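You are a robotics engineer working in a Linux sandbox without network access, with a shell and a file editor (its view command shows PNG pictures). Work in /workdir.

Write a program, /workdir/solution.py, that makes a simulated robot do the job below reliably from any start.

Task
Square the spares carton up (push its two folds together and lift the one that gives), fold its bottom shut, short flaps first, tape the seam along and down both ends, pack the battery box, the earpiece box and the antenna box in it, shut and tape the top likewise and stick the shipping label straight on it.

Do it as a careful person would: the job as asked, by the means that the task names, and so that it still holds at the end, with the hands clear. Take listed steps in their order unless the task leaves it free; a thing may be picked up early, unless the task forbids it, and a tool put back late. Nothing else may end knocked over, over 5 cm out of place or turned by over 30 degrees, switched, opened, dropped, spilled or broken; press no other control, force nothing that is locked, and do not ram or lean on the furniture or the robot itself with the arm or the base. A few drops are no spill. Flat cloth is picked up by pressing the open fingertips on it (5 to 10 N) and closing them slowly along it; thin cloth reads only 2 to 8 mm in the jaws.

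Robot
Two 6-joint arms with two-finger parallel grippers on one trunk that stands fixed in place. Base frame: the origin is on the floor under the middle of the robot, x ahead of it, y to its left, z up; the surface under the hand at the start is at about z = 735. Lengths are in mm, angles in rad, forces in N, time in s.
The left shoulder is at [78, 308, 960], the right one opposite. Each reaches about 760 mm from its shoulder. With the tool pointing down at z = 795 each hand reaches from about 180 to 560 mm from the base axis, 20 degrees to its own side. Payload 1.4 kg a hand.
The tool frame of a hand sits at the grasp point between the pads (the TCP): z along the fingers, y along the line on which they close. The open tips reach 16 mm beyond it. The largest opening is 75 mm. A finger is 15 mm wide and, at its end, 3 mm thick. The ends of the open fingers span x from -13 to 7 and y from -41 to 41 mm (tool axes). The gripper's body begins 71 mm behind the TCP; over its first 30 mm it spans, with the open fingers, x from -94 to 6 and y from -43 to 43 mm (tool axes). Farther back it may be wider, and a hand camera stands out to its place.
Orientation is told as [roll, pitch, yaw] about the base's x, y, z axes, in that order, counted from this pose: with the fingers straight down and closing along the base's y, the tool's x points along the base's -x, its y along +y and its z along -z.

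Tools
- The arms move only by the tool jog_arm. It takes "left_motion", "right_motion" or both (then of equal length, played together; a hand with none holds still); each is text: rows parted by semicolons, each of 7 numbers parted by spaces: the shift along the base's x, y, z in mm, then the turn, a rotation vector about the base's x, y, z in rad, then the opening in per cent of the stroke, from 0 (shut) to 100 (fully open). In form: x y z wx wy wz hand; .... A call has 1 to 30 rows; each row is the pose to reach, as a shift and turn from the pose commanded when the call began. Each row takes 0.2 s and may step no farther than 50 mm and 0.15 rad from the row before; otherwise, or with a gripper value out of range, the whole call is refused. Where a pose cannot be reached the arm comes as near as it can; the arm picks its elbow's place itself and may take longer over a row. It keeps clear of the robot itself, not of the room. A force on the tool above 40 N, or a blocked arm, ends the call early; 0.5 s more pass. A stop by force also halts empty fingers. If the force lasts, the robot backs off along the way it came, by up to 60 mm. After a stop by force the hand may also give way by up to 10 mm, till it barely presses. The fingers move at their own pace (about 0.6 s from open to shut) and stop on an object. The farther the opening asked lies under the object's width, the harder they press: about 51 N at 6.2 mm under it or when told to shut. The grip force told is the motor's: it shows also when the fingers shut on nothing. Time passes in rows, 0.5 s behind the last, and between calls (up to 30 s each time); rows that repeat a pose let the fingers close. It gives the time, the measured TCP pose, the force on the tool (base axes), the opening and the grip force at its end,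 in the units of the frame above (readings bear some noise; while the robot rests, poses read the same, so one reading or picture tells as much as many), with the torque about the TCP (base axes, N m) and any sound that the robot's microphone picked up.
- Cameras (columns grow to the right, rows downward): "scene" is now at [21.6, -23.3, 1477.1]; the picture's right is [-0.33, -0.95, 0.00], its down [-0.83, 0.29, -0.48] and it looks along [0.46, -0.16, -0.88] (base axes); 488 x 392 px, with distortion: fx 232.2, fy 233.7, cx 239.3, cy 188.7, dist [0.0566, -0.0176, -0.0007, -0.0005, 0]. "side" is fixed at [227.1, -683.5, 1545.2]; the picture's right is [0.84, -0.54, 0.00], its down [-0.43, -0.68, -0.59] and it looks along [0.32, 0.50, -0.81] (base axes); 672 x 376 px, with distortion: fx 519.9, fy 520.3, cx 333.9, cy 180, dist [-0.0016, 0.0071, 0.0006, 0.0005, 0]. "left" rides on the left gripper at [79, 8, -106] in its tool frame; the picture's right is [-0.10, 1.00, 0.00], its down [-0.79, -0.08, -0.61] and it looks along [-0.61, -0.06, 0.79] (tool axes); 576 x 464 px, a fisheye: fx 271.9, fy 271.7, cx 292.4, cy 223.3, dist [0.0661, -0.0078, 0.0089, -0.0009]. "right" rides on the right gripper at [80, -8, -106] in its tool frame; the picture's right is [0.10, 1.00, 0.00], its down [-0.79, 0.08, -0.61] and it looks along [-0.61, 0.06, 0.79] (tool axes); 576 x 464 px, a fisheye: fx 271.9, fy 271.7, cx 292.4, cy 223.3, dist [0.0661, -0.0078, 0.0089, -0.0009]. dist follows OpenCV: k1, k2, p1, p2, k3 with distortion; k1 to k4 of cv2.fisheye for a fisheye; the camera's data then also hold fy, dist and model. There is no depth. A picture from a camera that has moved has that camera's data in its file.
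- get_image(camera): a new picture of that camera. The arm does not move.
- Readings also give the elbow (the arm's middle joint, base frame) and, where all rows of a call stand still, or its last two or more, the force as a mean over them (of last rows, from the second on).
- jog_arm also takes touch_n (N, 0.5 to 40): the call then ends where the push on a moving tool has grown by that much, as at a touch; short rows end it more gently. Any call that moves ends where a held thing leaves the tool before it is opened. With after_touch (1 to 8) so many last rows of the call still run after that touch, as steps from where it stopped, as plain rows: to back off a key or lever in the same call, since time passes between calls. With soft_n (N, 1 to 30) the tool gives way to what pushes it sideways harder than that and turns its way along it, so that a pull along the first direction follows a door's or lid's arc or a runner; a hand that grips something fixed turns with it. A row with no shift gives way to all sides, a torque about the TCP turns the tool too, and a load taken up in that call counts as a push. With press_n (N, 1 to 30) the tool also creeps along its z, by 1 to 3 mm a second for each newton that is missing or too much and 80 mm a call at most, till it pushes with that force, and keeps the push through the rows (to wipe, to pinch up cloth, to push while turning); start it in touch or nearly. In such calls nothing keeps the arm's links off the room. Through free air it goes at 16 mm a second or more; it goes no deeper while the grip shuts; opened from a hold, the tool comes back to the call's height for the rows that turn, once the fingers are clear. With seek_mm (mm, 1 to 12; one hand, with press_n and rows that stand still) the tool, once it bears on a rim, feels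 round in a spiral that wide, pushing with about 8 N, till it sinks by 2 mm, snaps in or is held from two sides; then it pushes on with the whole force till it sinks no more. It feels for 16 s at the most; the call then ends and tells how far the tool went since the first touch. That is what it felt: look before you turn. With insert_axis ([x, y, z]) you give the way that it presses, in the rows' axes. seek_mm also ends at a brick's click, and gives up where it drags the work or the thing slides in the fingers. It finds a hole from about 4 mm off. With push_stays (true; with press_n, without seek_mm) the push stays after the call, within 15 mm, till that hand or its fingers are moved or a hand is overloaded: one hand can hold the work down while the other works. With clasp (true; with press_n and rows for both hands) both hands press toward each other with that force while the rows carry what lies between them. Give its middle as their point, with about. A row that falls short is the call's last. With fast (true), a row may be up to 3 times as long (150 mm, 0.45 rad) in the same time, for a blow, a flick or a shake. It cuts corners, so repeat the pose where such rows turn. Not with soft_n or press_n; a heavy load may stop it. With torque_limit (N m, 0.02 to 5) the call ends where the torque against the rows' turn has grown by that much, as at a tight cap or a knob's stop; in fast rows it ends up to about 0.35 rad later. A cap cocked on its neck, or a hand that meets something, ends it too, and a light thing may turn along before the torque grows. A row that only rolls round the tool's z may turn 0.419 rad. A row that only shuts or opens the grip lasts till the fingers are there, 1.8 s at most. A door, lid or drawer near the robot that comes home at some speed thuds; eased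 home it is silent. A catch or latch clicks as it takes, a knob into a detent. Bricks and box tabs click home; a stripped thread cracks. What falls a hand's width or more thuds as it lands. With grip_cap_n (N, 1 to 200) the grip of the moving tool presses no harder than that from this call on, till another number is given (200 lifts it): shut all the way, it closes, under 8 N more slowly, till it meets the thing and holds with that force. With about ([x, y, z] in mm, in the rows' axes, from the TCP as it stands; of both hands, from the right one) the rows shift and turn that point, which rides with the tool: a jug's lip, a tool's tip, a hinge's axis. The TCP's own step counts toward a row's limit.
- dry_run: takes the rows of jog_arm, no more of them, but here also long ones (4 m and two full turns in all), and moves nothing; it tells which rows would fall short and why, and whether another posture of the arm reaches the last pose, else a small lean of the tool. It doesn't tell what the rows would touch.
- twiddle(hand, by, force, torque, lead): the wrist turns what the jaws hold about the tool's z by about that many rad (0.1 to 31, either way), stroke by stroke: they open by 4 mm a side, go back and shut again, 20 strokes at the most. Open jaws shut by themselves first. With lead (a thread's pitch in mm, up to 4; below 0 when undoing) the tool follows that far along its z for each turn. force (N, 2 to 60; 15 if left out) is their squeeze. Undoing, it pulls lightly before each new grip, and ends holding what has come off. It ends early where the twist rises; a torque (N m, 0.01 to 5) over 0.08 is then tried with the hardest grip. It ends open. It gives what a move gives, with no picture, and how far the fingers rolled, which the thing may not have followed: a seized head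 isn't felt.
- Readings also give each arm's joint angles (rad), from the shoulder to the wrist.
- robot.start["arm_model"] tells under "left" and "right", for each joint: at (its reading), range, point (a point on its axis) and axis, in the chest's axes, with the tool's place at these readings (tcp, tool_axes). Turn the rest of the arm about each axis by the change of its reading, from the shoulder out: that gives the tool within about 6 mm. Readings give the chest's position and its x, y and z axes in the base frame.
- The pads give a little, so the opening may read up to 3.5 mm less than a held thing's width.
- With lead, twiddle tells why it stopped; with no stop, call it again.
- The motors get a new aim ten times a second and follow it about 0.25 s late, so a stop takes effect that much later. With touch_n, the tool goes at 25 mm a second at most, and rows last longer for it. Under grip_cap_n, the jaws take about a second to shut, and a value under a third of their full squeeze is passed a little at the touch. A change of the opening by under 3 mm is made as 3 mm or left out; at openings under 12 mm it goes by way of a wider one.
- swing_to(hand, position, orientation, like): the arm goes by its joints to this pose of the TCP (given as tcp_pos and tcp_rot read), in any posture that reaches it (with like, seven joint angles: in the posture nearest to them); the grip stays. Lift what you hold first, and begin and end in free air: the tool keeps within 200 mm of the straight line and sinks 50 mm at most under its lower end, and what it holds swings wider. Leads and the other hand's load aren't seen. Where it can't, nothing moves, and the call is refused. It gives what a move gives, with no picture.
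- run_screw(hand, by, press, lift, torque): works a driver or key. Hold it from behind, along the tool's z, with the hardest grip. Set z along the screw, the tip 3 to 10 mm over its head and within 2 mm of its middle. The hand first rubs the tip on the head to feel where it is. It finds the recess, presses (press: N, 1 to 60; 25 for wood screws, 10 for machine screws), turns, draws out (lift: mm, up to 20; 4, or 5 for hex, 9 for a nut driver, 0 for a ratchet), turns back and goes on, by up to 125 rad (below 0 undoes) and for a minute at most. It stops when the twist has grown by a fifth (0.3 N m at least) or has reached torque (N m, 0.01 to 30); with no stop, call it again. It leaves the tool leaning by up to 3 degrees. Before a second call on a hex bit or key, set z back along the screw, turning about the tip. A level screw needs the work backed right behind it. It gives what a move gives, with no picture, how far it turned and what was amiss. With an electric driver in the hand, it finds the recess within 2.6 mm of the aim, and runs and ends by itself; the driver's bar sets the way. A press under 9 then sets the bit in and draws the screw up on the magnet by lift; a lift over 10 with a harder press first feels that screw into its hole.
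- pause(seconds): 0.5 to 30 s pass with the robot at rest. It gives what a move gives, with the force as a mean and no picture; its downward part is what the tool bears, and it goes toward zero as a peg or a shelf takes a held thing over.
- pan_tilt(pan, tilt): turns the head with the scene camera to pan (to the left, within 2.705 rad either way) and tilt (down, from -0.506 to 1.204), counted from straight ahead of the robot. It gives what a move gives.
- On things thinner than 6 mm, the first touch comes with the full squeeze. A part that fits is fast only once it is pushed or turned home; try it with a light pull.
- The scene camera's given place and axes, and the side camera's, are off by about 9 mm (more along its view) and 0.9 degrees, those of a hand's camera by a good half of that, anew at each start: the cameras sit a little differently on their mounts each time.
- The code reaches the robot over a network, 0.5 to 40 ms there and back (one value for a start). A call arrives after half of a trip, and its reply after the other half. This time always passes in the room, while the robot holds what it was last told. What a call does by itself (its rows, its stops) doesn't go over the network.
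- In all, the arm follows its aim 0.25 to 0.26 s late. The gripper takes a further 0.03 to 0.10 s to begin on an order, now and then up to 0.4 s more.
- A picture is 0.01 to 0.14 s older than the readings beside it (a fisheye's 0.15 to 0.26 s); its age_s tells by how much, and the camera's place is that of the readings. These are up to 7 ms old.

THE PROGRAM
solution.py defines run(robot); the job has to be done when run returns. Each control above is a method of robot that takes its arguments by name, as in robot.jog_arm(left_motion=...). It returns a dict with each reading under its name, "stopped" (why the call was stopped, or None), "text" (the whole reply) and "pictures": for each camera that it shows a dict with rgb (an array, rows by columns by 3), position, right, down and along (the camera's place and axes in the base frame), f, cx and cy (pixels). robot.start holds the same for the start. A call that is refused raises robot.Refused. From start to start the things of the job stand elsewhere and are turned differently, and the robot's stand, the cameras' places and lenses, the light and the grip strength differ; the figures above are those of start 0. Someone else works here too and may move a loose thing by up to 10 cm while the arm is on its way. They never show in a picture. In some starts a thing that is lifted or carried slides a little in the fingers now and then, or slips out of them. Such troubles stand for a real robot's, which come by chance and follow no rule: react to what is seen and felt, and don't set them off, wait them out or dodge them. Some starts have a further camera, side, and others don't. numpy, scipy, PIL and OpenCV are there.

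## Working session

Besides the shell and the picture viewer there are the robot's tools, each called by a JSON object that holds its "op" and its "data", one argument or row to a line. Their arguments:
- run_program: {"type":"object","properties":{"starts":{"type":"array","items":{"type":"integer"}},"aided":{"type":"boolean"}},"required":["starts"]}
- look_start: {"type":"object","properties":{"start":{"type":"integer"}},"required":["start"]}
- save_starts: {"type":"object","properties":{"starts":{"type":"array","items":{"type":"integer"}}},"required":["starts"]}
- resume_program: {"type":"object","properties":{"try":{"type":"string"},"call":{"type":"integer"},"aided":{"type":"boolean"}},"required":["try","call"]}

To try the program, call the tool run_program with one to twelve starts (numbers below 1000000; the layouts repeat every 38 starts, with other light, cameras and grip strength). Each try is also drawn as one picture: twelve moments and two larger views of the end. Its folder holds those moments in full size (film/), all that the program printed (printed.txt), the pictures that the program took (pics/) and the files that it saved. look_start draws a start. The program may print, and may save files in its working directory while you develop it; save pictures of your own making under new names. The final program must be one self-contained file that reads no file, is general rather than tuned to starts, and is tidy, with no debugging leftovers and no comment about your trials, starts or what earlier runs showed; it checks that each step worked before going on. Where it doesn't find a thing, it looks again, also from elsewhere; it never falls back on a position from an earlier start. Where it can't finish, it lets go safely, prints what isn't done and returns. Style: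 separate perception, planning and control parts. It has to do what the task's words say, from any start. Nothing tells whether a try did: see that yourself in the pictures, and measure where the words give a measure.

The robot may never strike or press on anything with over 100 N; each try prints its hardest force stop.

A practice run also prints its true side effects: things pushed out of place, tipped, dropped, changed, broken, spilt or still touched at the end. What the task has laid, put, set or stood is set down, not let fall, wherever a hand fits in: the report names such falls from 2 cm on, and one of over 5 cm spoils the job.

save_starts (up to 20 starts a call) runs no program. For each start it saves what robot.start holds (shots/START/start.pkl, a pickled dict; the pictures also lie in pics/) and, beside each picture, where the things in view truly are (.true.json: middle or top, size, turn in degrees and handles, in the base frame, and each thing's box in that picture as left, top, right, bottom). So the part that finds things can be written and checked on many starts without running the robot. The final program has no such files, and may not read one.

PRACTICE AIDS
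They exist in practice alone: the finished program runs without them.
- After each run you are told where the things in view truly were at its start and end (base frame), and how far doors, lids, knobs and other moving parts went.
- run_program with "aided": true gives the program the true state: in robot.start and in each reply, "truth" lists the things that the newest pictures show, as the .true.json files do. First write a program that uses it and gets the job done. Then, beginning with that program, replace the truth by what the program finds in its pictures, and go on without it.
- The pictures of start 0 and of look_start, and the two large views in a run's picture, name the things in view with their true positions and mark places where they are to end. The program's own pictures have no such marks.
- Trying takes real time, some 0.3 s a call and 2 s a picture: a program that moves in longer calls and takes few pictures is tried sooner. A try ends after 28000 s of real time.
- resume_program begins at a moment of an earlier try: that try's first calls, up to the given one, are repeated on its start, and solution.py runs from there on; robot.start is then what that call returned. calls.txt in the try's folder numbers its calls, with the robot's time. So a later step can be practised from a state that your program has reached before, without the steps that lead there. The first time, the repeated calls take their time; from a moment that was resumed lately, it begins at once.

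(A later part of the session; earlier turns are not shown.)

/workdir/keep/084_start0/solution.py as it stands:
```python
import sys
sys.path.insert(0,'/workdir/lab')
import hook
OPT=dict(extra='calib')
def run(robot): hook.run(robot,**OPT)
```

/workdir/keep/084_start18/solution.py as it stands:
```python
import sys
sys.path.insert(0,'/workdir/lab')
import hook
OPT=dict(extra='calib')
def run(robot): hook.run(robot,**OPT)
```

```bash
cd /workdir && sed -n 528,861p src/planning.py
```

```text
# ----------------------------------------------------------------------------------------------------------------------
# Packing

GRASP_TILT, GRIP_HEIGHT, FROM_END = 33.0, 11.0, 30.0    # the hold on a box: near its middle, so that it hangs level
HOVER = 1030.0                                          # from this height a box clears the flaps, however it hangs
ENTRY, NEAREST = 62.0, 42.0                             # the fingertips along the carton, with room for the camera
FAR_END = 52.0                                          # beyond this, a box is in the way of the short flaps
INNER_LANE, OUTER_LANE = 22.0, 45.0                     # across the carton


def box_grasps(box, spots, tilt=GRASP_TILT):
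    """For each spot of the box, two ways round: the poses over it and on it, as (2 n, 2, 3) and (2 n, 2, 3, 3)."""
    spots = (spots[:, None] + vec((0, 0, 0), (0, 0, 180))).reshape(-1, 3)
    tips = at_spots(spots, vec(box.size[0] / 2 - FROM_END, 0, GRIP_HEIGHT) + vec((-22, 0, 70), ZERO))
    R = np.repeat(attitude(tilt, spots[:, 2])[:, None], 2, 1)
    return tips - TIP * R[..., 2], R


def grasping_way(box, obstacles):
    """The hold for packing, with the hand tilted a little more or less if need be."""
    ways = (box_holding_way(box, *box_grasps(box, box.spot[None], GRASP_TILT + more), obstacles)
            for more in (0, 6, -5, 12))
    return max(ways, key=lambda way: min(way.score, 0.2))


def laying_aims(box, way):
    """Lays a box back where it was taken, in an arc about its near end, so that it lies flat even if it hung."""
    onward = unit(way.R[1][:, 2] * vec(1, 1, 0))
    return [Aim(way.p[1] + (box.size[0] - FROM_END + 10) * ((cos(angle) - 1) * onward + sin(angle) * EZ), way.R[1])
            for angle in range(75, -1, -15)]


def packing_aim(carton, along, across, z, grip=None, push=None):
    """The left fingertips in or over the open carton. The hand tilts to reach high, and leans away from a near wall."""
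    lean = 16 * np.sign(across) * ramp(abs(across), INNER_LANE + 9, OUTER_LANE)
    R = carton.R @ rx(lean) @ attitude(np.interp(z, (800, HOVER), (GRASP_TILT, 56)), 0)
    return tip_aim(carton.at(along, across, z - carton.rim), R, grip, push)


def packing_way(carton, obstacles):
    stations = [(ENTRY, 0, z) for z in (HOVER, 950, 880, 800)] + [(NEAREST, side * OUTER_LANE, 758) for side in (-1, 1)]
    return way_through('left', [packing_aim(carton, *s) for s in stations], tool_balls(60), lowered(obstacles, 14))


# ----------------------------------------------------------------------------------------------------------------------
# Labelling

LABEL_LANE, LABEL_GRIP = 43.0, -42.0                    # across the carton's top; the fingertips along the label
PEELING = (  # the fingertips along the label and above it, and the change of the hand's tilt
    (-85, 5, 0), (-60, -4, 0), (LABEL_GRIP, -4, 0), (-55, -1, -1), (-80, 4, -4), (-110, 11, -7), (-140, 26, -10),
    (-140, 96, -10))
LAYING = (  # the fingertips along the carton and above its rim, and the hand's tilt
    (-30, 110, 72), (-30, 65, 72), (-33, 50, 72), (-37, 35, 70), (-41, 22, 66), (LABEL_GRIP, 12, 62),
    (LABEL_GRIP, 16, 62), (-62, 21, 62), (-120, 36, 62))


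def labelling_ways(feeder, carton, obstacles):
    """The ways through PEELING and LAYING for one hold on the label, with the jaws closing up and down."""
    ways = []
    for tilt, askew, roll in product((70, 75, 80), (0, -12, 12, -24, 24, -36, 36), (90, -90)):
        along, up, change = np.transpose(PEELING)
        tips = feeder.world(np.c_[along, 0 * along, FEEDER_TOP - TABLE + up])[None]
        R = feeder.R @ attitude(tilt + change, askew, roll)
        peeling = tip_way('left', tips, R, tool_balls(30), obstacles + [carton.body()])
        along, up, tilts = np.transpose(LAYING)
        tips = carton.world(np.c_[along, 0 * along + LABEL_LANE, up])[None]
        laying = tip_way('left', tips, carton.R @ attitude(tilts, askew, roll), SHUT_HAND, obstacles + feeder.blocks())
        liking = min(peeling.score, laying.score, 0.5) - abs(askew) / 200 - (tilt - 70) / 100 + 0.01 * (roll > 0)
        ways.append((liking, peeling, laying))
    return max(ways, key=lambda way: way[0])[1:]


# ======================================================================================================================
# Planning: where on the table each step is done
# ======================================================================================================================


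def choose(candidates, scores):
    """The first candidate whose scores are all good enough, or else the one whose worst score is best."""
    best, best_score = None, -np.inf
    for candidate in candidates:
        score = ENOUGH
        for part in scores(candidate):
            score = min(score, part)
            if score <= best_score:
                break
        else:
            best, best_score = candidate, score
            if score >= ENOUGH:
                break
    return best


def around(thing, xs, ys, yaws, weight=5.0):
    """The thing with these shifts and turns, the least changed first."""
    changes = sorted(product(xs, ys, yaws), key=lambda change: norm(vec(*change) * vec(1, 1, weight)))
    return [replace(thing, x=thing.x + x, y=thing.y + y, yaw=thing.yaw + yaw) for x, y, yaw in changes]


def room(things, blocks):
    """The least gap between these things and the blocks."""
    points = np.concatenate([outline(thing.faces()) for thing in things])
    return min((block.gap(points).min() for block in blocks), default=999.0)


def swept(*stops):
    return [a.toward(b, share) for a, b in zip(stops, stops[1:]) for share in (0.25, 0.5, 0.75, 1)]


class Layout:
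    """The spots for the steps, chosen for the arms' reach and for the things that must stay where they are."""

    def __init__(self, table, fixed, gun, flat):
        self.table, self.fixed, self.home, self.start = table, fixed, gun, flat
        self.back = choose(around(gun, (0, -12, -24), (0, 8, 16), (0, -6, -12, -18), 2), self.back_scores)
        shifts = range(-60, 181, 20), range(-20, 221, 20)
        near = around(Gun(table.x + 170, table.y - 890, 42), *shifts, (-9, -5, 0, 8))
        self.ready = choose(near, self.ready_scores)
        self.aside = choose([self.ready] + around(replace(near[0], yaw=15), *shifts, (-15, 0, 15)), self.aside_scores)
        self.early = fixed + self.aside.blocks()        # what stands about while the carton lies
        usual = Tube(450, min(-110, table.y - 440), -90)
        near = around(usual, range(-45, 121, 15), range(-100, 101, 20), (-10, -5, 0, 10))
        self.flat = choose([flat] * (abs(flat.yaw + 90) < 12) + near, self.flat_scores)
        self.stop = self.next_stop(flat)
        self.fixed = self.early + self.ready.blocks()
        aside = np.clip(table.y - 300, -75, 0)          # where the boxes have little room, the work moves right
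        shifts, turns = (range(-40, 121, 20), range(-120, 61, 15)), (-10, -5, 0, 5)
        self.standing = choose(around(Carton(450, -120 + 0.7 * aside, -57), *shifts, turns), self.standing_scores)
        usual = Carton(430, -115, -60, RIM_UPRIGHT)
        self.packing = choose(around(usual, *shifts, (-12, -6, 0, 6, 12)), self.packing_scores)
        self.rolling, self.taping = Carton(460, -120 + 0.7 * aside, -56).shut(), {}
        for rim in (RIM_BOTTOM_UP, RIM_UPRIGHT):
            usual = Carton(490, -145 + 0.5 * aside, -41, rim)
            near = around(usual, range(-80, 41, 20), range(-100, 61, 20), range(-20, 11, 5))
            self.taping[rim] = choose(near, self.taping_scores)
        self.rolling = choose(around(self.rolling, *shifts, turns), self.rolling_scores)

    @property
    def obstacles(self):
        return self.fixed + self.table.blocks()

    def back_scores(self, gun):
        yield gun_moving_way(gun, gun, self.obstacles).score + 0.15

    def gun_scores(self, gun):
        yield (self.table.inside(gun.at(*Gun.BALANCE)) - 70) / 60
        yield room([self.home.toward(gun, share) for share in (0.5, 1)], self.fixed) / 40
        yield gun_moving_way(gun, gun, self.obstacles).score + 0.1
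        yield gun_moving_way(self.back, gun, self.obstacles).score + 0.35

    def ready_scores(self, gun):
        yield gun_way(gun, self.obstacles).score + 0.05
        yield from self.gun_scores(gun)

    def aside_scores(self, gun):
        yield room([gun], self.start.blocks()) / 40
        yield from self.gun_scores(gun)

    def flat_scores(self, tube):
        yield (self.table.inside(np.array([tube.at(-150), tube.at(320)])).min() - 50) / 60
        yield room([tube, replace(tube, angle=135)], self.early) / 40
        yield squaring_line(tube, self.early + self.table.blocks())[1]
        standing = Carton(max(450, self.table.x + 90), min(-120, tube.y + 30), -57)
        yield tipping_way(tube.shifted((-15, 14)), standing, self.early + self.table.blocks()).score + 0.15

    def carton_scores(self, carton):
        yield (self.table.inside(carton.origin) - 55) / 70
        yield room([carton], self.fixed) / 50

    def short_flap_scores(self, carton):
        yield short_folding_way(replace(carton, right=85, yaw=carton.yaw + 3), 'left', self.obstacles).score + 0.2
        yield short_folding_way(carton, 'right', self.obstacles).score + 0.15

    def standing_scores(self, carton):
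        yield from self.carton_scores(carton)
        yield from self.short_flap_scores(carton)
        yield tipping_way(self.flat, carton, self.obstacles).score + 0.2
        yield towing_way(carton, carton, self.obstacles).score

    def taping_scores(self, carton):
        yield from self.carton_scores(carton)
        yield room([carton], self.home.blocks()) / 50
        yield from (way.score + 0.1 for way in taping_ways(carton, self.obstacles))
        yield towing_way(carton, carton, self.obstacles).score + 0.1
        yield from (long_folding_way(carton, side, self.obstacles).score + 0.15 for side in LONG_FLAPS)

    def packing_scores(self, carton):
        yield from self.carton_scores(carton)
        yield (self.table.inside(carton.at(HALF_LONG, -165)) + 10) / 60
        yield packing_way(carton, self.obstacles).score + 0.1
        yield from self.short_flap_scores(carton)
        blocks = rolling_blocks(Carton(0, 0, 0).put(carton), carton)[5::3]
        yield room(blocks, self.fixed) / 50
        yield from (clasping_way(hand, blocks, self.obstacles).score + 0.2 for hand in HANDS)

    def rolling_scores(self, carton):
        yield from self.carton_scores(carton)
        blocks = rolling_blocks(carton, self.packing)[:6]
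        yield room(blocks, self.fixed) / 50
        yield from (clasping_way(hand, blocks[::2], self.obstacles).score + 0.2 for hand in HANDS)
        ways = shut_dragging_ways(self.taping[RIM_BOTTOM_UP], carton, self.obstacles)
        yield from (way.score + 0.2 for way in ways.values())

    def folding(self, carton, boxes):
        """Where to tow the carton so that the right hand can fold its short flaps."""
        def scores(spot):
            yield from self.carton_scores(spot)
            yield room([spot.body()], boxes) / 20
            yield from self.short_flap_scores(spot)
            yield towing_way(carton, spot, self.obstacles).score + 0.2

        usual = self.standing if carton.rim == RIM_BOTTOM_UP else self.packing
        return choose(around(usual, (-30, -15, 0, 15), (-15, 0, 15, 30), (-4, -8, -12)), scores)

    def filling(self, carton, boxes):
        """Where the carton is to stand so that the left hand can take the first of these boxes and put it in."""
        def hand_scores(spot):
            yield packing_way(spot, self.obstacles).score
            yield grasping_way(boxes[0], others + spot.blocks()).score + 0.3 - min(without_carton, 0.2)

        def scores(spot):
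            yield from self.carton_scores(spot)
            yield room([spot.body()], blocks) / 25
            yield from (score + 0.15 for score in hand_scores(spot))
            yield towing_way(carton, spot, self.obstacles).score + 0.3

        blocks = [box.blocks()[0] for box in boxes]
        others = self.obstacles + blocks[1:]
        without_carton = grasping_way(boxes[0], others).score
        if min(hand_scores(carton)) > 0.15:
            return carton
        return choose(around(self.packing, range(-75, 46, 15), range(-75, 76, 15), (-8, 0, 8, 16), 3), scores)

    def labelling(self, carton, ways):
        """Where the carton is to stand so that the left hand can take the label and lay it on."""
        def scores(spot):
            yield from self.carton_scores(spot)
            yield room([spot], self.home.blocks()) / 50
            yield from (way.score for way in ways(spot))
            yield from (way.score + 0.2 for way in shut_dragging_ways(carton, spot, self.obstacles).values())

        if min(way.score for way in ways(carton)) > 0.15:
            return carton
        return choose(around(carton, range(-120, 1, 40), range(-120, 1, 40), (-8, 0)), scores)

    def suits(self, flat):
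        """Whether the flat carton lies near enough to its spot."""
        least = min(ENOUGH, *self.flat_scores(self.flat)) - (0.45 if flat.near(self.flat, 10, 4) else 0.2)
        return flat.near(self.flat, 20, 6) and min(self.flat_scores(flat)) > max(least, -0.12)

    def suits_taping(self, carton):
        spot = self.taping[carton.rim]
        score = min(way.score for way in taping_ways(carton, self.obstacles))
        return carton.near(spot, 20, 6) or carton.near(spot, 35, 9) and score > 0.15

    def next_stop(self, flat):
        """Where to drag the flat carton next: to its spot, or half way if it would turn far or brush something."""
        def scores(stop):
            yield (self.table.inside(stop.at(Tube.WALL / 2)) - 60) / 60
            yield (room(swept(flat, stop, self.flat), self.early) + 10) / 40

        if abs(wrapped(flat.yaw - self.flat.yaw)) < 45 and room(swept(flat, self.flat), self.early) > 0:
            return self.flat
        return choose(around(flat.toward(self.flat, 0.5), range(-120, 41, 20), range(-60, 91, 30), [0]), scores)

    def keep_out(self, flat):
        """The room that the carton and the left fingers take up low over the table, all through the job."""
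        spots = [self.standing, self.taping[RIM_BOTTOM_UP], self.rolling, self.packing, self.taping[RIM_UPRIGHT]]
        cartons = [carton.body() for carton in [self.standing] + swept(*spots)]
        tubes = [tube.blocks()[0] for tube in swept(self.start, self.stop, self.flat)]
        flat, extra = (flat, 0) if self.suits(flat) else (self.flat, 6)
        leaning = [flat.block((-50, 0, 20), (100, Tube.HALF_DEEP, 20))]
        fingers = [squaring_ways(squaring_line(flat, self.early)[0], [])[0].balls(SHUT_HAND, extra),
                   self.packing.block((-135, 45, -80), (20, 40, 20))]
        return cartons + tubes + leaning + fingers + rolling_blocks(self.rolling, self.packing)[::2]


def box_gaps(box, spots, obstacles):
    """The least gap between the box and the obstacles, for each of its spots (x, y, yaw)."""
    def gaps(some):
        points = at_spots(some, box.local(outline(box.faces()[4:], 5)))
        return np.min([obstacle.gap(points).min(-1) for obstacle in obstacles], 0)

    return piecemeal(gaps, spots, 500)


def pair_gaps(box, spots, other, other_spots):
    """The gap between two boxes, for each pair of their spots."""
    rim = at_spots(spots, box.local(outline(box.faces()[4:5], 4))) - at_spots(other_spots, ZERO[None])
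    return beyond((rim @ rz(other_spots[..., 2]))[..., :2], other.size[:2] / 2).min(-1)


def parking_ways(box, keep_out, obstacles, layout):
    """The best ways for a box, with their costs: to a spot out of the way, on the table, within reach and not far."""
    moves = grid(range(-360, 301, 15), range(-120, 301, 15), range(-60, 91, 30)).T
    middles = box.origin + moves * vec(1, 1, 0)
    inside, free = layout.table.inside(middles), np.all([part.gap(middles + 10 * EZ) > 5 for part in keep_out], 0)
    moves, inside = (values[(inside > 28) & free | ~moves.any(-1)] for values in (moves, inside))
    ways, moved = box.spot + moves[:, None] * np.linspace(0.15, 1, 6)[:, None], moves.any(-1)
    gaps, later = box_gaps(box, ways[:, -1], keep_out), lowered(layout.obstacles, 14) + layout.packing.blocks()
    grasp = ease('left', *box_grasps(box, ways[:, -1]), tool_balls(opening_for(box, [])), later).reshape(-1, 2).max(-1)
    lacks = (np.maximum(14 + 12 * moved - gaps, 0) + 5 * np.maximum(10 - gaps, 0)
             + 100 * np.maximum(0.15 + 0.2 * moved - grasp, 0) + 25 * (grasp < 0.05)
             + moved * (np.maximum(8 - box_gaps(box, ways, obstacles).min(-1), 0) + 0.3 * np.maximum(45 - inside, 0)))
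    costs = norm(moves * vec(1, 1, 1.5)) + 100 * moved + 20 * lacks
    best = np.argsort(costs)[:150]
    return ways[best], costs[best]


def parking_moves(boxes, keep_out, obstacles, layout):
    """The boxes that have to be slid aside, each with its goal, in an order that keeps them off one another."""
    ways, costs = zip(*(parking_ways(box, keep_out, obstacles, layout) for box in boxes))
    moved = [(way[:, -1] != box.spot).any(-1) for box, way in zip(boxes, ways)]

    def spread(values, *axes):
        return np.expand_dims(values.T if axes[0] > axes[-1] else values, tuple(set(range(len(boxes))) - set(axes)))

    def hindrance(i, j):
        """For box i moving before box j."""
        first = pair_gaps(boxes[i], ways[i], boxes[j], boxes[j].spot).min(-1)
        second = piecemeal(partial(pair_gaps, boxes[j], ways[j], boxes[i]), ways[i][:, None, -1:], 25)
        wanted, gaps = 22 + 10 * (moved[i][:, None] | moved[j]), second[..., -1]
        lacks = 2 * (np.maximum(8 - first, 0)[:, None] + np.maximum(8 - second.min(-1), 0) + np.maximum(18 - gaps, 0))
        return spread(20 * (lacks + np.maximum(wanted - gaps, 0)), i, j)

    def total(order):
        return alone + sum(map(hindrances.get, combinations(order, 2)))

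    numbers = range(len(boxes))
    hindrances = {pair: hindrance(*pair) for pair in permutations(numbers, 2)}
    alone = sum(spread(costs[i], i) for i in numbers)
    order = min(permutations(numbers), key=lambda order: total(order).min())
    picks = np.unravel_index(total(order).argmin(), alone.shape)
    return [(boxes[i], Box(*ways[i][picks[i], -1], boxes[i].name)) for i in order if moved[i][picks[i]]]
```

```bash
cd /workdir && for s in 5029 5034 5031 5030 5035; do echo == $s; cat runs/137_start$s/printed.txt | uniq -c; ls runs/137_start$s | head -20; done; cat lab/build.py; cat lab/vv.py
```

```text
== 5029
     19 Trouble: the left arm has no room to drag the earpiece box.
      1 Not done: pack the boxes; fold the top shut; tape the top; stick the label on; put the tape gun back
calls.txt
film
film.png
pics
printed.txt
solution.py
== 5034
      1 Trouble: the antenna box is not between the fingers.
     17 Trouble: the antenna box was not found.
      1 Not done: pack the boxes; fold the top shut; tape the top; stick the label on; put the tape gun back
calls.txt
film
film.png
pics
printed.txt
solution.py
== 5031
      1 Trouble: the battery box is not between the fingers.
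      7 Trouble: the earpiece box is not between the fingers.
calls.txt
film
film.png
pics
printed.txt
solution.py
== 5030
      1 Trouble: the earpiece box is not between the fingers.
calls.txt
film
film.png
pics
printed.txt
solution.py
== 5035
      1 Trouble: the battery box is not between the fingers.
calls.txt
film
film.png
pics
printed.txt
solution.py
"""python3 lab/build.py [final|dev] [TRY CALL]  -> lab/sol.py and solution.py"""
import sys,re,os
parts='geometry things perception planning control eyes job'.split()
text='\n\n'.join(re.sub(r'^from (%s) import \*\n'%'|'.join(parts),'',open(f'/workdir/src/{p}.py').read(),flags=re.M).strip('\n')+'\n' for p in parts)
open('/workdir/lab/sol.py','w').write(text)
a=sys.argv[1:]
if a and a[0]=='final': open('/workdir/solution.py','w').write(text)
elif a and a[0]=='dev':
    open('/workdir/solution.py','w').write(f"import sys\nsys.path.insert(0,'/workdir/lab')\nimport hook\nOPT=dict({','.join(a[1:])})\ndef run(robot): hook.run(robot,**OPT)\n")
print(len(text.split('\n')),'lines;',sum(len(l)>120 for l in text.split('\n')),'long')
import time,shutil
if a: shutil.copy('/workdir/lab/sol.py','/workdir/keep/src_hist/%s.py'%time.strftime('%d_%H%M%S'))
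# undefined / unused names and attributes
import ast,dis,builtins,types
code=compile(text,'sol','exec'); ns={'__name__':'solcheck'}
m=types.ModuleType('solcheck'); sys.modules['solcheck']=m; ns=m.__dict__; exec(code,ns)
used=set()
def walk(c):
    for i in dis.get_instructions(c):
        if i.opname in('LOAD_GLOBAL','LOAD_NAME'):
            used.add(i.argval)
            if i.opname=='LOAD_GLOBAL' and i.argval not in ns and not hasattr(builtins,i.argval): print('UNDEFINED',i.argval,'in',c.co_qualname)
    for k in c.co_consts:
        if isinstance(k,types.CodeType): walk(k)
walk(code)
print('unused globals:',[k for k in ns if not k.startswith('__') and k not in used and k!='run'])
tree=ast.parse(text)
attrs={n.attr for n in ast.walk(tree) if isinstance(n,ast.Attribute) and isinstance(n.ctx,ast.Load)}
stored={n.attr for n in ast.walk(tree) if isinstance(n,ast.Attribute) and isinstance(n.ctx,ast.Store)}
members={}
for c in ast.walk(tree):
    if isinstance(c,ast.ClassDef):
        own={n.attr for n in ast.walk(c) if isinstance(n,ast.Attribute) and isinstance(n.ctx,ast.Store) and isinstance(n.value,ast.Name) and n.value.id=='self'}
        members[c.name]=own|set(dir(ns[c.name]))|set(getattr(ns[c.name],'__dataclass_fields__',()))
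        un=[f.name for f in c.body if isinstance(f,ast.FunctionDef) and f.name not in attrs and not f.name.startswith('__')]
        if un: print('unused methods',c.name,un)
for c in ast.walk(tree):
    if isinstance(c,ast.ClassDef):
        for n in ast.walk(c):
            if isinstance(n,ast.Attribute):
                v=ast.unparse(n.value)
                k={'self':c.name,'self.arms':'Arms','arms':'Arms','self.eyes':'Eyes','self.job':'Job','job':'Job','self.layout':'Layout','self.job.eyes':'Eyes'}.get(v)
                if k and c.name!='Picture' and n.attr not in members[k] and not any(n.attr in members[s.__name__] for s in ns[k].__subclasses__()): print('NO ATTR',v,n.attr,'line',n.lineno)
for f in ast.walk(tree):
    if isinstance(f,ast.FunctionDef):
        st={n.id for n in ast.walk(f) if isinstance(n,ast.Name) and isinstance(n.ctx,ast.Store)}|{a.arg for a in f.args.args}
        ld={n.id for n in ast.walk(f) if isinstance(n,ast.Name) and isinstance(n.ctx,ast.Load)}
        un=st-ld-{'_','self'}
        if un and f.name!='place': print('unused locals',f.name,un)
"""viewing runs"""
import sys,glob,json,pickle,os,io
sys.path.insert(0,'/workdir/lab')
import sol as S
from sol import *
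from tru import *
from mont import mont
np.set_printoptions(precision=1,suppress=True,linewidth=200)
def rundir(r):
    a,*b=str(r).split('/'); return glob.glob('/workdir/runs/%03d_start%s'%(int(a),b[0] if b else '*'))[0]
def stream(f):
    f=open(f,'rb')
    while True:
        try: yield pickle.load(f)
        except EOFError: return
def eyes(r):
    d=rundir(r); out={}
    if os.path.exists(d+'/eye.pkl'):
        fs=sorted((f for f in glob.glob(d+'/pics/*.png') if '/000_' not in f),key=lambda f:int(f.split('/')[-1].split('_')[0]))
        L=list(stream(d+'/eye.pkl'))
        for e,f in zip(L[::-1],fs[::-1]): e['file']=f[:-3]; e['id']='%s:%d'%(r,e['n']); out[e['n']]=e
        out=dict(sorted(out.items()))
    return out
def data_of(e):
    f=e['file']; j=dict(e.get('data') or json.load(open(f+'json'))); FLAWS.update(e.get('flaws',{})); j['rgb']=cv2.imread(f+'png')[...,::-1].copy(); return j
def pic(e,mount='own'): return Picture(data_of(e),e['arms'],e['mount'] if isinstance(mount,str) else mount)
def tr(e,name): return true_thing(S,e['truth'],name)
def draw(P,things=(),scale=2,box=None,points=(),paint=None):
    im=P.rgb.astype(np.uint8)[...,::-1] if paint is None else np.dstack([(255*np.clip(paint,0,1)).astype(np.uint8)]*3)
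    im=cv2.resize(im,None,fx=scale,fy=scale,interpolation=cv2.INTER_CUBIC)
    dot=lambda p,c,r=4:cv2.circle(im,tuple((((p+.5)*scale-.5)*4).round().astype(int).tolist()),r,c,-1,cv2.LINE_AA,2)
    for t in things:
        if t is None or isinstance(t,str): continue
        F=t.faces(); (f,c,s),ac,ol=P.edges(F,7.); px=P.camera.project(F[f,c]*(1-s)+F[f,(c+1)%4]*s)
        for p,o in zip(px,ol): dot(p,(0,255,0) if o else (255,255,0))
    for p in points: dot(P.camera.project(np.array(p)),(255,0,255),6)
    if box is not None:
        if len(box)==2:
            c=P.camera.project(np.array(box[0])); r=box[1]; box=(c[0]-r,c[1]-r,c[0]+r,c[1]+r)
        x0,y0,x1,y1=[int(max(v,0)*scale) for v in box]; im=im[y0:y1,x0:x1]
    return im
def shot(i,cam='scene'):
    st=pickle.load(open(f'/workdir/shots/{i}/start.pkl','rb')); return st['pictures'][cam],st
if __name__=='__main__':
    E=eyes(sys.argv[1]); ns=[int(x) for x in sys.argv[4:]]
    mont([draw(pic(E[n]),[t for k,t in E[n]['things'].items()],float(sys.argv[3])) for n in ns],'/tmp/v.png',int(sys.argv[2]),1,['%d %s'%(n,E[n]['who']) for n in ns])
def arms_of(st):
    A=Arms.__new__(Arms); A.state=st; A.loads=dict.fromkeys(HANDS,Load()); return A.balls(HANDS,13)
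def shot_truth(i,cam='scene'): return {t['name']:t for t in json.load(open(glob.glob(f'/workdir/shots/{i}/pics/*{cam}.true.json')[0]))['things']}
def job_at(r,n=None):
    import hook
    L=[k for k in hook.records(rundir(r).split('/')[-1]) if n is None or k[0]<=n]; j=L[-1][2]; FLAWS.update(j.flaws); return j
def all_eyes(first=0):
    for d in sorted(glob.glob('/workdir/runs/*/eye.pkl')):
        r=d.split('/')[-2]
        if int(r[:3])>=first: yield from eyes('%d/%s'%(int(r[:3]),r.split('start')[1])).values()
_US={}
def upic(e):
    """picture with the camera's usual shade"""
    r=e['id'].split(':')[0]; k=(r,e['cam'])
    if k not in _US:
        L=[x for x in eyes(r).values() if x['cam']==e['cam']][:10]; _US[k]=np.median([pic(x).shade for x in L],0)
    return Picture(data_of(e),e['arms'],e['mount'],_US[k])
```

```bash
cd /workdir && cat lab/hook.py; cat lab/sum.sh lab/lg.sh; cat lab/ed.py; cat src/control.py
```

```text
import pickle,os,sys,time,traceback,glob,io,numpy as np
import sol as S
from tru import *
np.set_printoptions(precision=1,suppress=True,linewidth=200)
_f=None
def log(*a):
    global _f
    if _f is None: _f=open('log.txt','a')
    print(*a,file=_f,flush=True)
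KNOWN=('stops so far','stopped','text','t','truth','pictures','chest position','chest axes','head pan, tilt')
def caller():
    f=sys._getframe(2); names=[]
    while f:
        if type(f.f_locals.get('self')).__name__ in('Job','Taping') and f.f_code.co_name not in('repeat','<lambda>'): names.append(f.f_code.co_name)
        f=f.f_back
    return '<'.join(names[:2])
def peak():
    except OSError: pass
    return [int(st[k].split()[0])//1024 for k in('VmHWM','VmRSS')]
class Spy:
    def __init__(s,robot):
        s._r=robot; s.start=robot.start; s.Refused=robot.Refused; s.n=0; s.T={}; s.all={}; s.hist=open('hist.pkl','ab'); s.said=''; s.job=None; s.t=0; s.heard=''
        s._t(robot.start)
    def _t(s,r):
        if r.get('truth'): s.T={t['name']:t for t in r['truth']}; s.all.update(s.T)
    def __getattr__(s,name):
        f=getattr(s._r,name)
        def g(**kw):
            s.n+=1; who=caller(); m=peak()
            if m[0]>m[1]+40 or s.n%100==1: log('   MEM',*m,who,s.n)
            try: r=f(**kw)
            except s.Refused as e:
                log('#%d %s REFUSED %s'%(s.n,name,e)); raise
            s._t(r); s.t=r.get('t',s.t)
            pickle.dump((s.n,name,kw,{k:v for k,v in r.items() if k not in('pictures','text')},who),s.hist); s.hist.flush()
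            if name=='get_image': log('#%d'%s.n,who,'pic',kw['camera']); return r
            if name=='pan_tilt': return r
            hs=[h for h in S.HANDS if h+'_motion' in kw or kw.get('hand')==h]
            ex={k:v for k,v in r.items() if k not in KNOWN and not any(k==h+x for h in S.HANDS for x in('_tcp_pos','_tcp_rot','_wrist_force','_torque','_width','_grip_force','_joint angles','_elbow','_mean force'," joints allow a turn about the tool's z of"))}
            now=show(true_carton(S,s.T)) if s.T else ''
            log('#%d t%.0f'%(s.n,s.t),who,name if name!='jog_arm' else '',*['%s%s F%s w%.1f'%(h[0].upper(),np.array(r[h+'_tcp_pos']).round().astype(int),np.array(r[h+'_wrist_force']).round().astype(int),r[h+'_width']) for h in hs],'STOP '+str(r['stopped']) if r.get('stopped') else '',ex or '','| '+now if now!=s.said else '')
            s.said=now
            return r
        return g
class P(pickle.Pickler):
    def persistent_id(s,o): return 'robot' if isinstance(o,Spy) else None
def records(run,robot=None):
    class U(pickle.Unpickler):
        def persistent_load(s,k): return robot
    f=open('/workdir/runs/'+run+'/keep.pkl','rb')
    while True:
        try: yield U(f).load()
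        except EOFError: return
S.Job0=S.Job
class Stop(BaseException): pass
def run(robot,resume=None,upto=99,extra=None,fallback=False,fine=None,turns=999,sets={}):
    vars(S).update(sets)
    spy=Spy(robot); first=0; t0=time.time()
    if resume:
        n,first,job=[k for k in records(resume[0],spy) if k[0]==resume[1]][-1]; spy.n=n
        S.FLAWS.update(getattr(job,'flaws',{}))
        for k,v in dict(overfolded=['left','right']*2*(first in(5,9)),carried=None,unchecked=None,tries=0,effort=1.0,misreading=-6.0,jammed=False).items(): vars(job).setdefault(k,v)
        job.packed=set(job.packed)
        vars(job.eyes).setdefault('shades',{})
        if 'left_tcp_pos' in robot.start: job.arms.state=robot.start
    else: job=S.Job(spy)
    spy.job=job; eyes=open('eye.pkl','ab')
    said=[]
    def say(*a):
        log('!!',*a); said.append(a[0][:40])
        if len(said)<4: print('#%d'%spy.n,' '.join(a)[:90])
        if said[-3:]==[said[-1]]*3: raise Stop
    S.print=say
    find,picture,hand_picture=S.Eyes.note,S.Eyes.picture,S.Eyes.hand_picture
    def find2(s,name,*a,**k):
        try: t=find(s,name,*a,**k)
        except S.Failed:
            t=true_thing(S,spy.all,name)
            if not fallback or t is None or isinstance(t,str): raise
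            if isinstance(t,S.Carton): t=S.replace(t,skew=0,**{f:getattr(s.arms.things[name],f,0) for f in S.SIDES if getattr(t,f)==-99})
            s.arms.things[name]=t; log('!! FALLBACK',name)
        log('   SEE',name,show(t),'| true',show(true_thing(S,spy.T,name))); return t
    def keep(f,cam):
        def g(s,*a,**k):
            p=f(s,*a,**k); pickle.dump(dict(n=spy.n,cam=cam or a[0],who=caller(),arms=p.arms,mount=s.mounts.get(cam or a[0]),flaws=dict(S.FLAWS),data={k:v for k,v in p.data.items() if k!='rgb'},things=dict(s.arms.things),truth=spy.T,
               state={k:v for k,v in s.arms.state.items() if k not in('pictures','text','truth')},grasp=job.grasp),eyes); eyes.flush(); return p
        return g
    S.Eyes.note,S.Eyes.picture,S.Eyes.hand_picture=find2,keep(picture,'scene'),keep(hand_picture,None)
    import extras; extras.patch(S,spy,job,log)
    if fine: extras.fine(S,spy,log,*fine)
    if getattr(S,"PATCH",None): getattr(extras,S.PATCH)(S,spy,log)
    count=[0]
    if extra: return getattr(extras,extra)(S,spy,job,log)
    plan=job.plan; keepf=open('keep.pkl','ab')
    def wrap(i,what,step):
        def g():
            count[0]+=1
            if i>upto or count[0]>turns: raise Stop
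            job.flaws=dict(S.FLAWS); P(keepf).dump((spy.n,i,job)); keepf.flush()
            log('== %d %s @%d t%.0f cpu%.0f real%.0f'%(i,what,spy.n,spy.t,time.process_time(),time.time()-t0)); return step()
        return g
    steps=[(what,wrap(i,what,step),turns) for i,(what,step,turns) in enumerate(plan())][first:]
    S.Job.plan=lambda s:steps
    class J:
        def __new__(c,r): return job
    S.Job=J
    job.__class__=S.Job0; S.Job0.__qualname__='Job0'
    try: S.run(spy)
    except Stop: pass
    except Exception: log(traceback.format_exc()); print(traceback.format_exc()[-700:])
    if robot.__class__.__name__!='Fake': robot.pan_tilt(pan=2.6,tilt=0)
    log('== END @%d t%.0f cpu%.0f real%.0f'%(spy.n,spy.t,time.process_time(),time.time()-t0))
#!/bin/bash
# sum.sh RUN : steps and troubles of each start
for d in /workdir/runs/$(printf %03d $((10#$1)))_start*; do echo -n "${d##*start}: "; awk '/^== END/{printf "END %s %s %s",$3,$4,$6; next} /^==/{for(i=1;i<=NF;i++) if($i~/^@/) c=$i; if($2!=l) printf "| %s%s ",$2,c; else printf "%s ",c; l=$2} /^!!/{s=$0; sub(/^!! (Trouble: )?/,"",s); printf "[%s] ",substr(s,1,70)} /Error/{printf "[%s] ",$0}' $d/log.txt; echo; done
#!/bin/bash
# lg.sh RUN[/START] [from] [to] : log without pictures
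r=${1%%/*}; s='*'; [[ $1 == */* ]] && s=${1##*/}
awk -v a=${2:-0} -v b=${3:-99999} '/^#[0-9]/{n=substr($1,2)+0} n>=a&&n<=b' /workdir/runs/$(printf %03d $((10#$r)))_start$s/log.txt | grep -v " pic \|see_boxes  \|^#[0-9]* t[0-9]* see_[a-z<_]*  [LR]" | sed 's/  */ /g; s/\[ /[/g; s/ w0.0//g; s/<[a-z_]* / /' | cut -c1-${W:-150}
def sub(f,*pairs):
    p='/workdir/src/'+f+'.py' if '/' not in f else f; s=open(p).read()
    for a,b in zip(pairs[::2],pairs[1::2]):
        assert s.count(a)==1,(s.count(a),a); s=s.replace(a,b)
    open(p,'w').write(s)
def cut(f,a,b,new):
    p='/workdir/src/'+f+'.py' if '/' not in f else f; s=open(p).read()
    assert s.count(a)==1,(s.count(a),a); i=s.index(a); j=s.index(b,i+1) if b else len(s); open(p,'w').write(s[:i]+new+s[j:])
from planning import *

# ======================================================================================================================
# Control
# ======================================================================================================================

STIFFNESS = 1000 * vec(80, 80, 80, 10, 10, 10)          # of the joints, in N mm for one rad
MOST_BEND = 0.4                                         # a joint that lags by more counts as blocked
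RESTS = {'left': (vec(330, 380, 1000), vec(200, 560, 1000)), 'right': (vec(300, -540, 1000), vec(130, -640, 1000))}


class Load:
    """In tool axes: the point that a hand pushes with, and the balance point, weight and balls of what it holds."""

    def __init__(self, point=ZERO, balance=ZERO, weight=0.0, balls=None):
        self.point, self.balance, self.weight, self.balls = point, balance, weight, balls

    def wrench(self, R, push):
        lift = self.weight * EZ
        return np.r_[push + lift, np.cross(R @ self.point, push) + np.cross(R @ self.balance, lift)]


class Arms:
    """Moves the arms. Their joints are springs, so a hand exerts a force by being sent beyond where it is to be."""

    def __init__(self, robot):
        self.robot, self.state = robot, robot.start
        self.things, self.sounds, self.unsure = {}, '', set(HANDS)
        self.sent, self.aims, self.loads = {}, {}, dict.fromkeys(HANDS, Load())
        for hand in HANDS:
            self.accept(hand, min(100.0, self.width(hand) / STROKE))

    def accept(self, hand, grip):
        """Takes the place where a hand is for the place where it was sent."""
        self.sent[hand], self.aims[hand] = self.reading(hand), Aim(*self.pose(hand), grip, ZERO)

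    def reading(self, hand):
        turn = Rotation.from_euler('xyz', self.state[hand + '_tcp_rot']).as_matrix()
        return vec(*self.state[hand + '_tcp_pos']), turn @ DOWN

    def pose(self, hand):
        return tool_pose(hand, self.joints(hand))

    def point(self, hand, in_tool=TIP * EZ):
        p, R = self.pose(hand)
        return p + R @ in_tool

    def joints(self, hand):
        return true_joints(hand, *self.reading(hand))

    def width(self, hand):
        return self.state[hand + '_width']

    def force(self, hand):
        """What the hand exerts, by how far its joints are bent."""
        joints, R, load = self.joints(hand), self.pose(hand)[1], self.loads[hand]
        levers = jacobian(hand, joints).T
        torques = STIFFNESS * (true_joints(hand, *self.sent[hand]) - joints) - levers @ load.wrench(R, ZERO)
        levers = levers[:, :3] + np.cross(levers[:, 3:], R @ load.point)
        trust = vec(1, 1, 1, 6, 6, 6)
        return np.linalg.lstsq(levers * trust[:, None], torques * trust, rcond=None)[0]

    def tool(self, hand, grip=None):
        return tool_balls(self.width(hand) / STROKE if grip is None else grip, self.loads[hand].balls)

    def balls(self, hands, extra):
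        covers = [arm_balls(hand, self.joints(hand), self.tool(hand)) for hand in hands]
        middles, radii = (np.concatenate(part) for part in zip(*covers))
        return Balls(middles, radii + extra * np.where(radii > 30, 1.5, 1))

    def obstacles(self, *without):
        return [block for name, thing in self.things.items() if name not in without for block in thing.blocks()]

    def around(self, hand, *without):
        """What a hand that works alone has to keep clear of."""
        return self.obstacles(*without) + [self.balls([OTHER[hand]], 15)]

    def command(self, hand, aim):
        """The pose to send for an aim."""
        joints, margin = solve(hand, aim.p, aim.R)
        if margin < -0.12:
            raise Failed(f'the {hand} hand cannot reach {aim.p.round()}')
        bends = jacobian(hand, joints).T @ self.loads[hand].wrench(aim.R, aim.push) / STIFFNESS
        joints = joints + bends / max(1, np.abs(bends).max() / MOST_BEND)
        motors = np.clip(joints - FLAWS[hand].angles, LOWEST + vec(0, 0, 0.25, 0, 0, 0) + 0.01, HIGHEST - 0.01)
        p, R = tool_pose(hand, motors)
        return p - FLAWS[hand].shift, R

    def call(self, control, **arguments):
        try:
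            self.state = getattr(self.robot, control)(**arguments)
        except self.robot.Refused as refusal:
            raise Failed(f'{control} was refused: {refusal}') from refusal
        self.sounds += f" {self.state.get('heard', '')}"

    def pause(self, seconds):
        self.call('pause', seconds=seconds)

    def play(self, aims, **options):
        """Plays lists of aims of equal length, one list for a hand."""
        rows = [{hand: (self.command(hand, aim), aim) for hand, aim in zip(aims, now)} for now in zip(*aims.values())]
        while rows:
            rows = list(self.bridged(rows))
            rows = rows[self.send(rows[:30], options):]

    def bridged(self, rows):
        """The rows, with more between them where a step would be too long."""
        last = self.sent
        for row in rows:
            parts = 1 + int(max(max(norm(p - last[hand][0]) / 48, norm(rotvec(R @ last[hand][1].T)) / 0.145)
                                for hand, ((p, R), _) in row.items()))
            for part in range(1, parts + 1):
                yield {hand: (between(last[hand], pose, part / parts), aim) for hand, (pose, aim) in row.items()}
            last = {hand: pose for hand, (pose, _) in row.items()}

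    def send(self, rows, options):
        """Plays rows and tells how many are done with. A hold that is lost on the way is for the caller to check.

        After a stop, a hand counts as sent to where it was; so does an idle hand that sags then.
        """
        def text(hand, pose, aim):
            p, R = self.sent[hand]
            return ' '.join(f'{number:.4f}' for number in (*pose[0] - p, *rotvec(pose[1] @ R.T), aim.grip))

        motions = {hand + '_motion': '; '.join(text(hand, *row[hand]) for row in rows) for hand in rows[0]}
        idle = {hand: self.reading(hand) for hand in HANDS if hand not in rows[0]}
        self.call('jog_arm', **motions, **options)
        short = next((f'{key}: {value}' for key, value in self.state.items() if 'out of reach' in key), None)
        trouble = self.state['stopped'] or short
        if not trouble:
            for hand, (pose, aim) in rows[-1].items():
                self.sent[hand], self.aims[hand] = pose, aim
            return len(rows)
        number = re.search(r'row (\d+)', trouble)
        done = int(number[1]) if number else 1
        for hand, (_, aim) in rows[done - 1].items():
            self.accept(hand, aim.grip)
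        self.sent.update({hand: was for hand, was in idle.items() if norm(self.reading(hand)[0] - was[0]) > 4})
        self.unsure.update(HANDS)
        if 'left the tool' in trouble:
            return max(done - 1, 1)
        lack = re.search(r'short by ([\d.]+) mm and ([\d.]+) rad', trouble)
        if lack and float(lack[1]) < 8 and float(lack[2]) < 0.12:
            return done
        raise Stopped(f'a move ended early: {trouble}')

    def go(self, step=25.0, turn=0.1, rise=4.0, cap=None, **hands):
        """Straight moves through aims, for one hand or both in step. step, turn, rise: mm, rad and N for a row."""
        ways = {hand: [way] if isinstance(way, Aim) else list(way) for hand, way in hands.items()}
        rows = {hand: [self.aims[hand]] for hand in ways}
        for i in range(max(map(len, ways.values()))):
            legs = {hand: (rows[hand][-1], way[:i + 1][-1].after(rows[hand][-1])) for hand, way in ways.items()}
            count = 1 + int(0.999 * max(max(norm(b.p - a.p) / step, norm(rotvec(b.R @ a.R.T)) / turn,
                                            norm(b.push - a.push) / rise) for a, b in legs.values()))
            for hand, (a, b) in legs.items():
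                rows[hand] += [Aim(*between((a.p, a.R), (b.p, b.R), share), b.grip, a.push + (b.push - a.push) * share)
                               for share in np.arange(1, count + 1) / count]
        self.play({hand: aims[1:] for hand, aims in rows.items()}, **({'grip_cap_n': cap} if cap else {}))

    def jaws(self, hand, *grips, cap=None):
        self.go(cap=cap, **{hand: [Aim(grip=grip) for grip in grips]})

    def travel(self, hand, goal, step=45.0, turn=0.14):
        """Takes a hand through free air to an aim, round what stands in the way."""
        last = self.aims[hand]
        goal = replace(goal.after(last), push=ZERO)
        self.command(hand, goal)
        way = route(hand, solve(hand, last.p, last.R)[0], solve(hand, goal.p, goal.R)[0],
                    self.tool(hand, max(last.grip, goal.grip)), self.around(hand))
        if way is None:
            raise Failed(f'the {hand} arm has no free way to {goal.p.round()}')
        fine = np.vstack([np.linspace(a, b, 60) for a, b in zip(way, way[1:])])
        p, R = tool_pose(hand, fine)
        lengths = np.maximum(norm(np.diff(p, axis=0)) / step, norm(np.diff(R.reshape(-1, 9), axis=0)) / 1.414 / turn)
        passed = np.r_[0, np.cumsum(lengths)]
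        marks = np.linspace(0, passed[-1], int(passed[-1]) + 2)[1:]
        joints = np.column_stack([np.interp(marks, passed, angles) for angles in fine.T])
        self.play({hand: [Aim(*tool_pose(hand, row), goal.grip, ZERO) for row in joints]})

    def rest(self, hands=HANDS, wide=False):
        """Takes the hands out of the head camera's view, the one with more room first."""
        def room_of(hand):
            return clearance(hand, self.joints(hand), self.tool(hand), self.obstacles())

        for hand in sorted(hands, key=room_of, reverse=True):
            goal = Aim(RESTS[hand][wide], attitude(20, 0))
            if norm(self.aims[hand].p - goal.p) > 1:
                self.travel(hand, goal)
            if hand in self.unsure:
                p, R = self.command(hand, self.aims[hand])
                self.call('swing_to', hand=hand, position=p.tolist(), like=list(self.state[hand + '_joint angles']),
                          orientation=Rotation.from_matrix(R @ DOWN).as_euler('xyz').tolist())
                self.sent[hand] = p, R
                self.unsure.remove(hand)

    def at_rest(self, hand):
        return min(norm(self.aims[hand].p - rest) for rest in RESTS[hand]) < 10

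    def relax(self):
        """Ends the push of both hands, where they have got to."""
        busy = {hand: Aim(*self.pose(hand), push=ZERO) for hand in HANDS if not self.at_rest(hand)}
        if busy:
            self.go(**busy)

    def release(self, hand):
        """Opens a hand where it is, unless it is shut on nothing."""
        if self.width(hand) > 1:
            aim = replace(self.aims[hand], grip=np.clip(self.width(hand) / STROKE + 15, 60, 100))
            self.send([{hand: (self.sent[hand], aim)}] * 3, {'grip_cap_n': 200})

    def draw_back(self, hand):
        """Draws a hand back and up as far as it can reach."""
        self.loads[hand] = Load()
        for choices in (((45, 10), (30, 0)), ((15, 60), (15, 30))):
            aim = self.aims[hand]
            goals = [aim.p - back * aim.R[:, 2] + up * EZ for back, up in choices]
            goals = [p for p in goals if ease(hand, p[None, None], aim.R[None, None], self.tool(hand), [])[0] > 0]
            if goals:
                self.go(step=15, **{hand: Aim(goals[0])})
```

```bash
cd /workdir && grep -n "def find_box" -A42 src/perception.py; grep -n "def is_hidden" -A12 src/perception.py; grep -n "def has_moved" -A22 src/perception.py; grep -n "def is_inside" -A22 src/perception.py; grep -n "class Box" -B8 -A28 src/things.py
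```

```text
384:def find_box(picture, guess, reach, table):
385-    """A box by its colour and the pale print beside that."""
386-    hue = picture.paint(guess.name)
387-    paint = np.maximum(hue, picture.paint('pale')) * picture.spread(hue, guess, 70)
388-    paint = cv2.morphologyEx(paint, cv2.MORPH_CLOSE, np.ones((3, 3)), iterations=2)
389-    evidence = hue + paint - 0.55
390-    box, cover = picture.locate(guess, evidence, reach, range(0, 180, 10), table)
391-    starts = [picture.locate(box, evidence, 24, [box.yaw + turn])[0] for turn in (0, -7, 7, 45, 70, 90, 110, 135)]
392-    reaches = np.geomspace(max(4, picture.spans(box.origin, 10)), 1.5, 4).round(1)
393-    fits = [picture.refine(start, paint, dict(x=10, y=10, yaw=10), reaches, 4.0) for start in starts]
394-    box, shown, fitting = max(fits, key=lambda fit: picture.likeness(fit[0], paint))
395-    return box if cover > 0.12 and shown > 25 and fitting > (0.2 if picture.camera.fisheye else 0.4) else None
396-
397-
398-def is_hidden(picture, thing, screen):
399-    """Whether another thing hides a fair part of a thing's top."""
400-    rays = outline(thing.blocks()[0].grown(8).faces()[5:]) - picture.camera.position
401-    return (first_hits(picture.camera.position, unit(rays), screen.faces())[1] < norm(rays) - 30).mean() > 0.1
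402-
403-
404-def find_feeder(picture, guess, reach, table):
405-    """The feeder by the white label in its dark frame."""
406-    white, dark = picture.paint('white'), picture.paint('dark')
407-    evidence = 2 * dark * picture.spread(white, guess, 90) + white * picture.spread(dark, guess, 90) - 0.7
408-    feeder, cover = picture.locate(guess, evidence, reach, range(-45, 46, 10), replace(table, y=table.y - 40))
409-    label, _ = picture.locate(Label(feeder.x, feeder.y, 0), white - 0.3, 40, range(-48, 49, 6), cell=3.0)
410-    label, shown, fitting = picture.refine(label, white, dict(x=10, y=10, yaw=10), spacing=4.0)
411-    return feeder.put(label) if cover > 0.1 and shown > 40 and fitting > 0.5 else None
412-
413-
414-def find_gun(picture, guess, reach, yaws, table):
415-    paint = picture.paint('gun')
416-    gun, cover = picture.locate(guess, paint - 0.5, reach, yaws, table)
417-    gun, shown, fitting = picture.refine(gun, paint, dict(x=10, y=10, yaw=8), spacing=5.0)
418-    return gun if cover > 0.12 and shown > 30 and fitting > 0.4 else None
419-
420-
421-def find_flat(picture, guess, reach, yaws, table):
422-    """The flat carton. The slots between its upper flaps are dark, and lie nearer to the fold at -a."""
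423-    brown = picture.paint('brown')
424-    flat, cover = picture.locate(guess, brown - 0.5, reach, yaws, table, 6.0)
425-    flat, shown, fitting = picture.refine(flat, brown, dict(x=10, y=10, yaw=5), (5, 3, 2, 1.5))
426-    if cover < 0.15 or shown < 60 or fitting < 0.5:
398:def is_hidden(picture, thing, screen):
399-    """Whether another thing hides a fair part of a thing's top."""
400-    rays = outline(thing.blocks()[0].grown(8).faces()[5:]) - picture.camera.position
401-    return (first_hits(picture.camera.position, unit(rays), screen.faces())[1] < norm(rays) - 30).mean() > 0.1
402-
403-
404-def find_feeder(picture, guess, reach, table):
405-    """The feeder by the white label in its dark frame."""
406-    white, dark = picture.paint('white'), picture.paint('dark')
407-    evidence = 2 * dark * picture.spread(white, guess, 90) + white * picture.spread(dark, guess, 90) - 0.7
408-    feeder, cover = picture.locate(guess, evidence, reach, range(-45, 46, 10), replace(table, y=table.y - 40))
409-    label, _ = picture.locate(Label(feeder.x, feeder.y, 0), white - 0.3, 40, range(-48, 49, 6), cell=3.0)
410-    label, shown, fitting = picture.refine(label, white, dict(x=10, y=10, yaw=10), spacing=4.0)
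464:def has_moved(picture, thing, table):
465-    """Whether a thing lies well away from its place. Of a box, the colour tells enough."""
466-    if isinstance(thing, Box):
467-        block, = thing.blocks()
468-        paint = picture.paint(thing.name) > 0.6
469-        near, far = ((paint * picture.silhouette(block.grown(by).faces())).sum() for by in (18, 120))
470-        return near <= 0.9 * far
471-    paint = picture.paint('gun' if isinstance(thing, Gun) else 'brown') - 0.5
472-    seen, cover = picture.locate(thing, paint, 120, thing.yaw + vec(0, -6, 6, -14, 14, -25, 25), table)
473-    return not seen.near(thing, 22, 10) and cover > max(picture.locate(thing, paint, 12, [thing.yaw])[1] + 0.016, 0.08)
474-
475-
476-def find_label(picture, carton):
477-    """The label on the carton's top."""
478-    white = picture.paint('white')
479-    label, cover = picture.locate(Label(*carton.at(0, 20)[:2], carton.yaw, carton.rim + 5), white - 0.3, 66,
480-                                  carton.yaw + np.arange(-30, 31, 6), cell=3.0)
481-    label, shown, fitting = picture.refine(label, white, dict(x=10, y=10, yaw=10), spacing=4.0)
482-    return label if cover > 0.1 and shown > 40 and fitting > 0.5 else None
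483-
484-
485-def taped_share(picture, carton, start, end):
486-    """How much of a line on the carton bears tape, which is a deeper brown than the card beside it."""
500:def is_inside(picture, carton, name):
501-    """Whether the carton's floor shows enough of a box's colour."""
502-    points = carton.world(grid(range(-110, 111, 4), range(-80, 81, 4), [TABLE + 35 - carton.rim]).T)
503-    return 16 * picture.sample(picture.paint(name, 1.0), points).sum() > 0.1 * np.prod(BOX_SIZES[name][:2])
504-
505-
506-def find_likeliest(picture, guesses, turn, table):
507-    """The carton in that one of several states which the picture bears out best."""
508-    brown = picture.paint('brown')
509-    for reach, turn in ((120, turn), (260, 2 * turn), (400, 80)):
510-        found = [find_carton(picture, guess, reach, turn, table, doubts) for guess, doubts in guesses]
511-        if any(found):
512-            return max(filter(None, found), key=lambda carton: picture.likeness(carton, brown, True))
513-    return None
514-
515-
516-def find_roller(picture, roller, axes):
517-    """The roller of a gun with these axes, by the edges of the tape that runs down to it and round it."""
518-    across = axes[:, 2]
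519-    below = unit(np.cross(roller - picture.camera.position, across))
520-    side, height = grid((-1, 1), range(0, 60, 3))[:, :, None]
521-    rim = np.r_[(vec(-11.5, -6.5, 0) + 24 * side * EZ + height * vec(-0.49, 0.87, 0)) @ axes.T,
522-                13.5 * below + np.arange(-21, 22, 2)[:, None] * across]
130-        corner = vec(-LABEL_LONG / 2, -LABEL_WIDE / 2, self.z - TABLE)
131-        return self.world(sheet(corner, LABEL_LONG * EX, LABEL_WIDE * EY))[None]
132-
133-    def blocks(self):
134-        return [self.block((0, 0, self.z - TABLE), (LABEL_LONG / 2, LABEL_WIDE / 2, 1))]
135-
136-
137-@dataclass(frozen=True)
138:class Box(Placed):
139-    name: str = ''
140-    floor: float = TABLE
141-
142-    @property
143-    def size(self):
144-        return vec(*BOX_SIZES[self.name])
145-
146-    def blocks(self):
147-        return [self.block((0, 0, self.floor - TABLE + self.size[2] / 2), self.size / 2)]
148-
149-
150-@dataclass(frozen=True)
151-class Gun(Placed):
152-    """The tape gun, lying on its side; a points from the handle to the roller and b to the roll and the blade."""
153-    MIDDLE = 29.0
154-    ROLL, ROLLER, HANDLE = vec(31, 7.5, 0), vec(140, -49.5, 0), vec(-93, -17, 0)
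155-    GRIP, BALANCE, WEIGHT = vec(-54, -17, -4), vec(33, -5, 0), 4.4
156-    BALLS = vec((31, 7.5, 0, 58), (140, -49.5, 15, 14), (140, -49.5, -15, 14), (120, -35, 15, 18), (120, -35, -15, 18),
157-                (92, -25, 0, 30), (-90, -17, 0, 18), (-115, -17, 0, 18), (-140, -17, 0, 18))
158-
159-    @property
160-    def origin(self):
161-        return vec(self.x, self.y, TABLE + self.MIDDLE)
162-
163-    def blocks(self):
164-        return [self.block(self.HANDLE, (60, 11, 16)), Disc(self.world(self.ROLL), 55, self.MIDDLE),
165-                self.block((112, -35, 0), (42, 28, self.MIDDLE))]
166-
```

```bash
cd /workdir && export OMP_NUM_THREADS=1 PYTHONPATH=$PYTHONPATH:lab:tmp && python3 lab/build.py dev upto=7
```

```text
3089 lines; 0 long
unused globals: []
```

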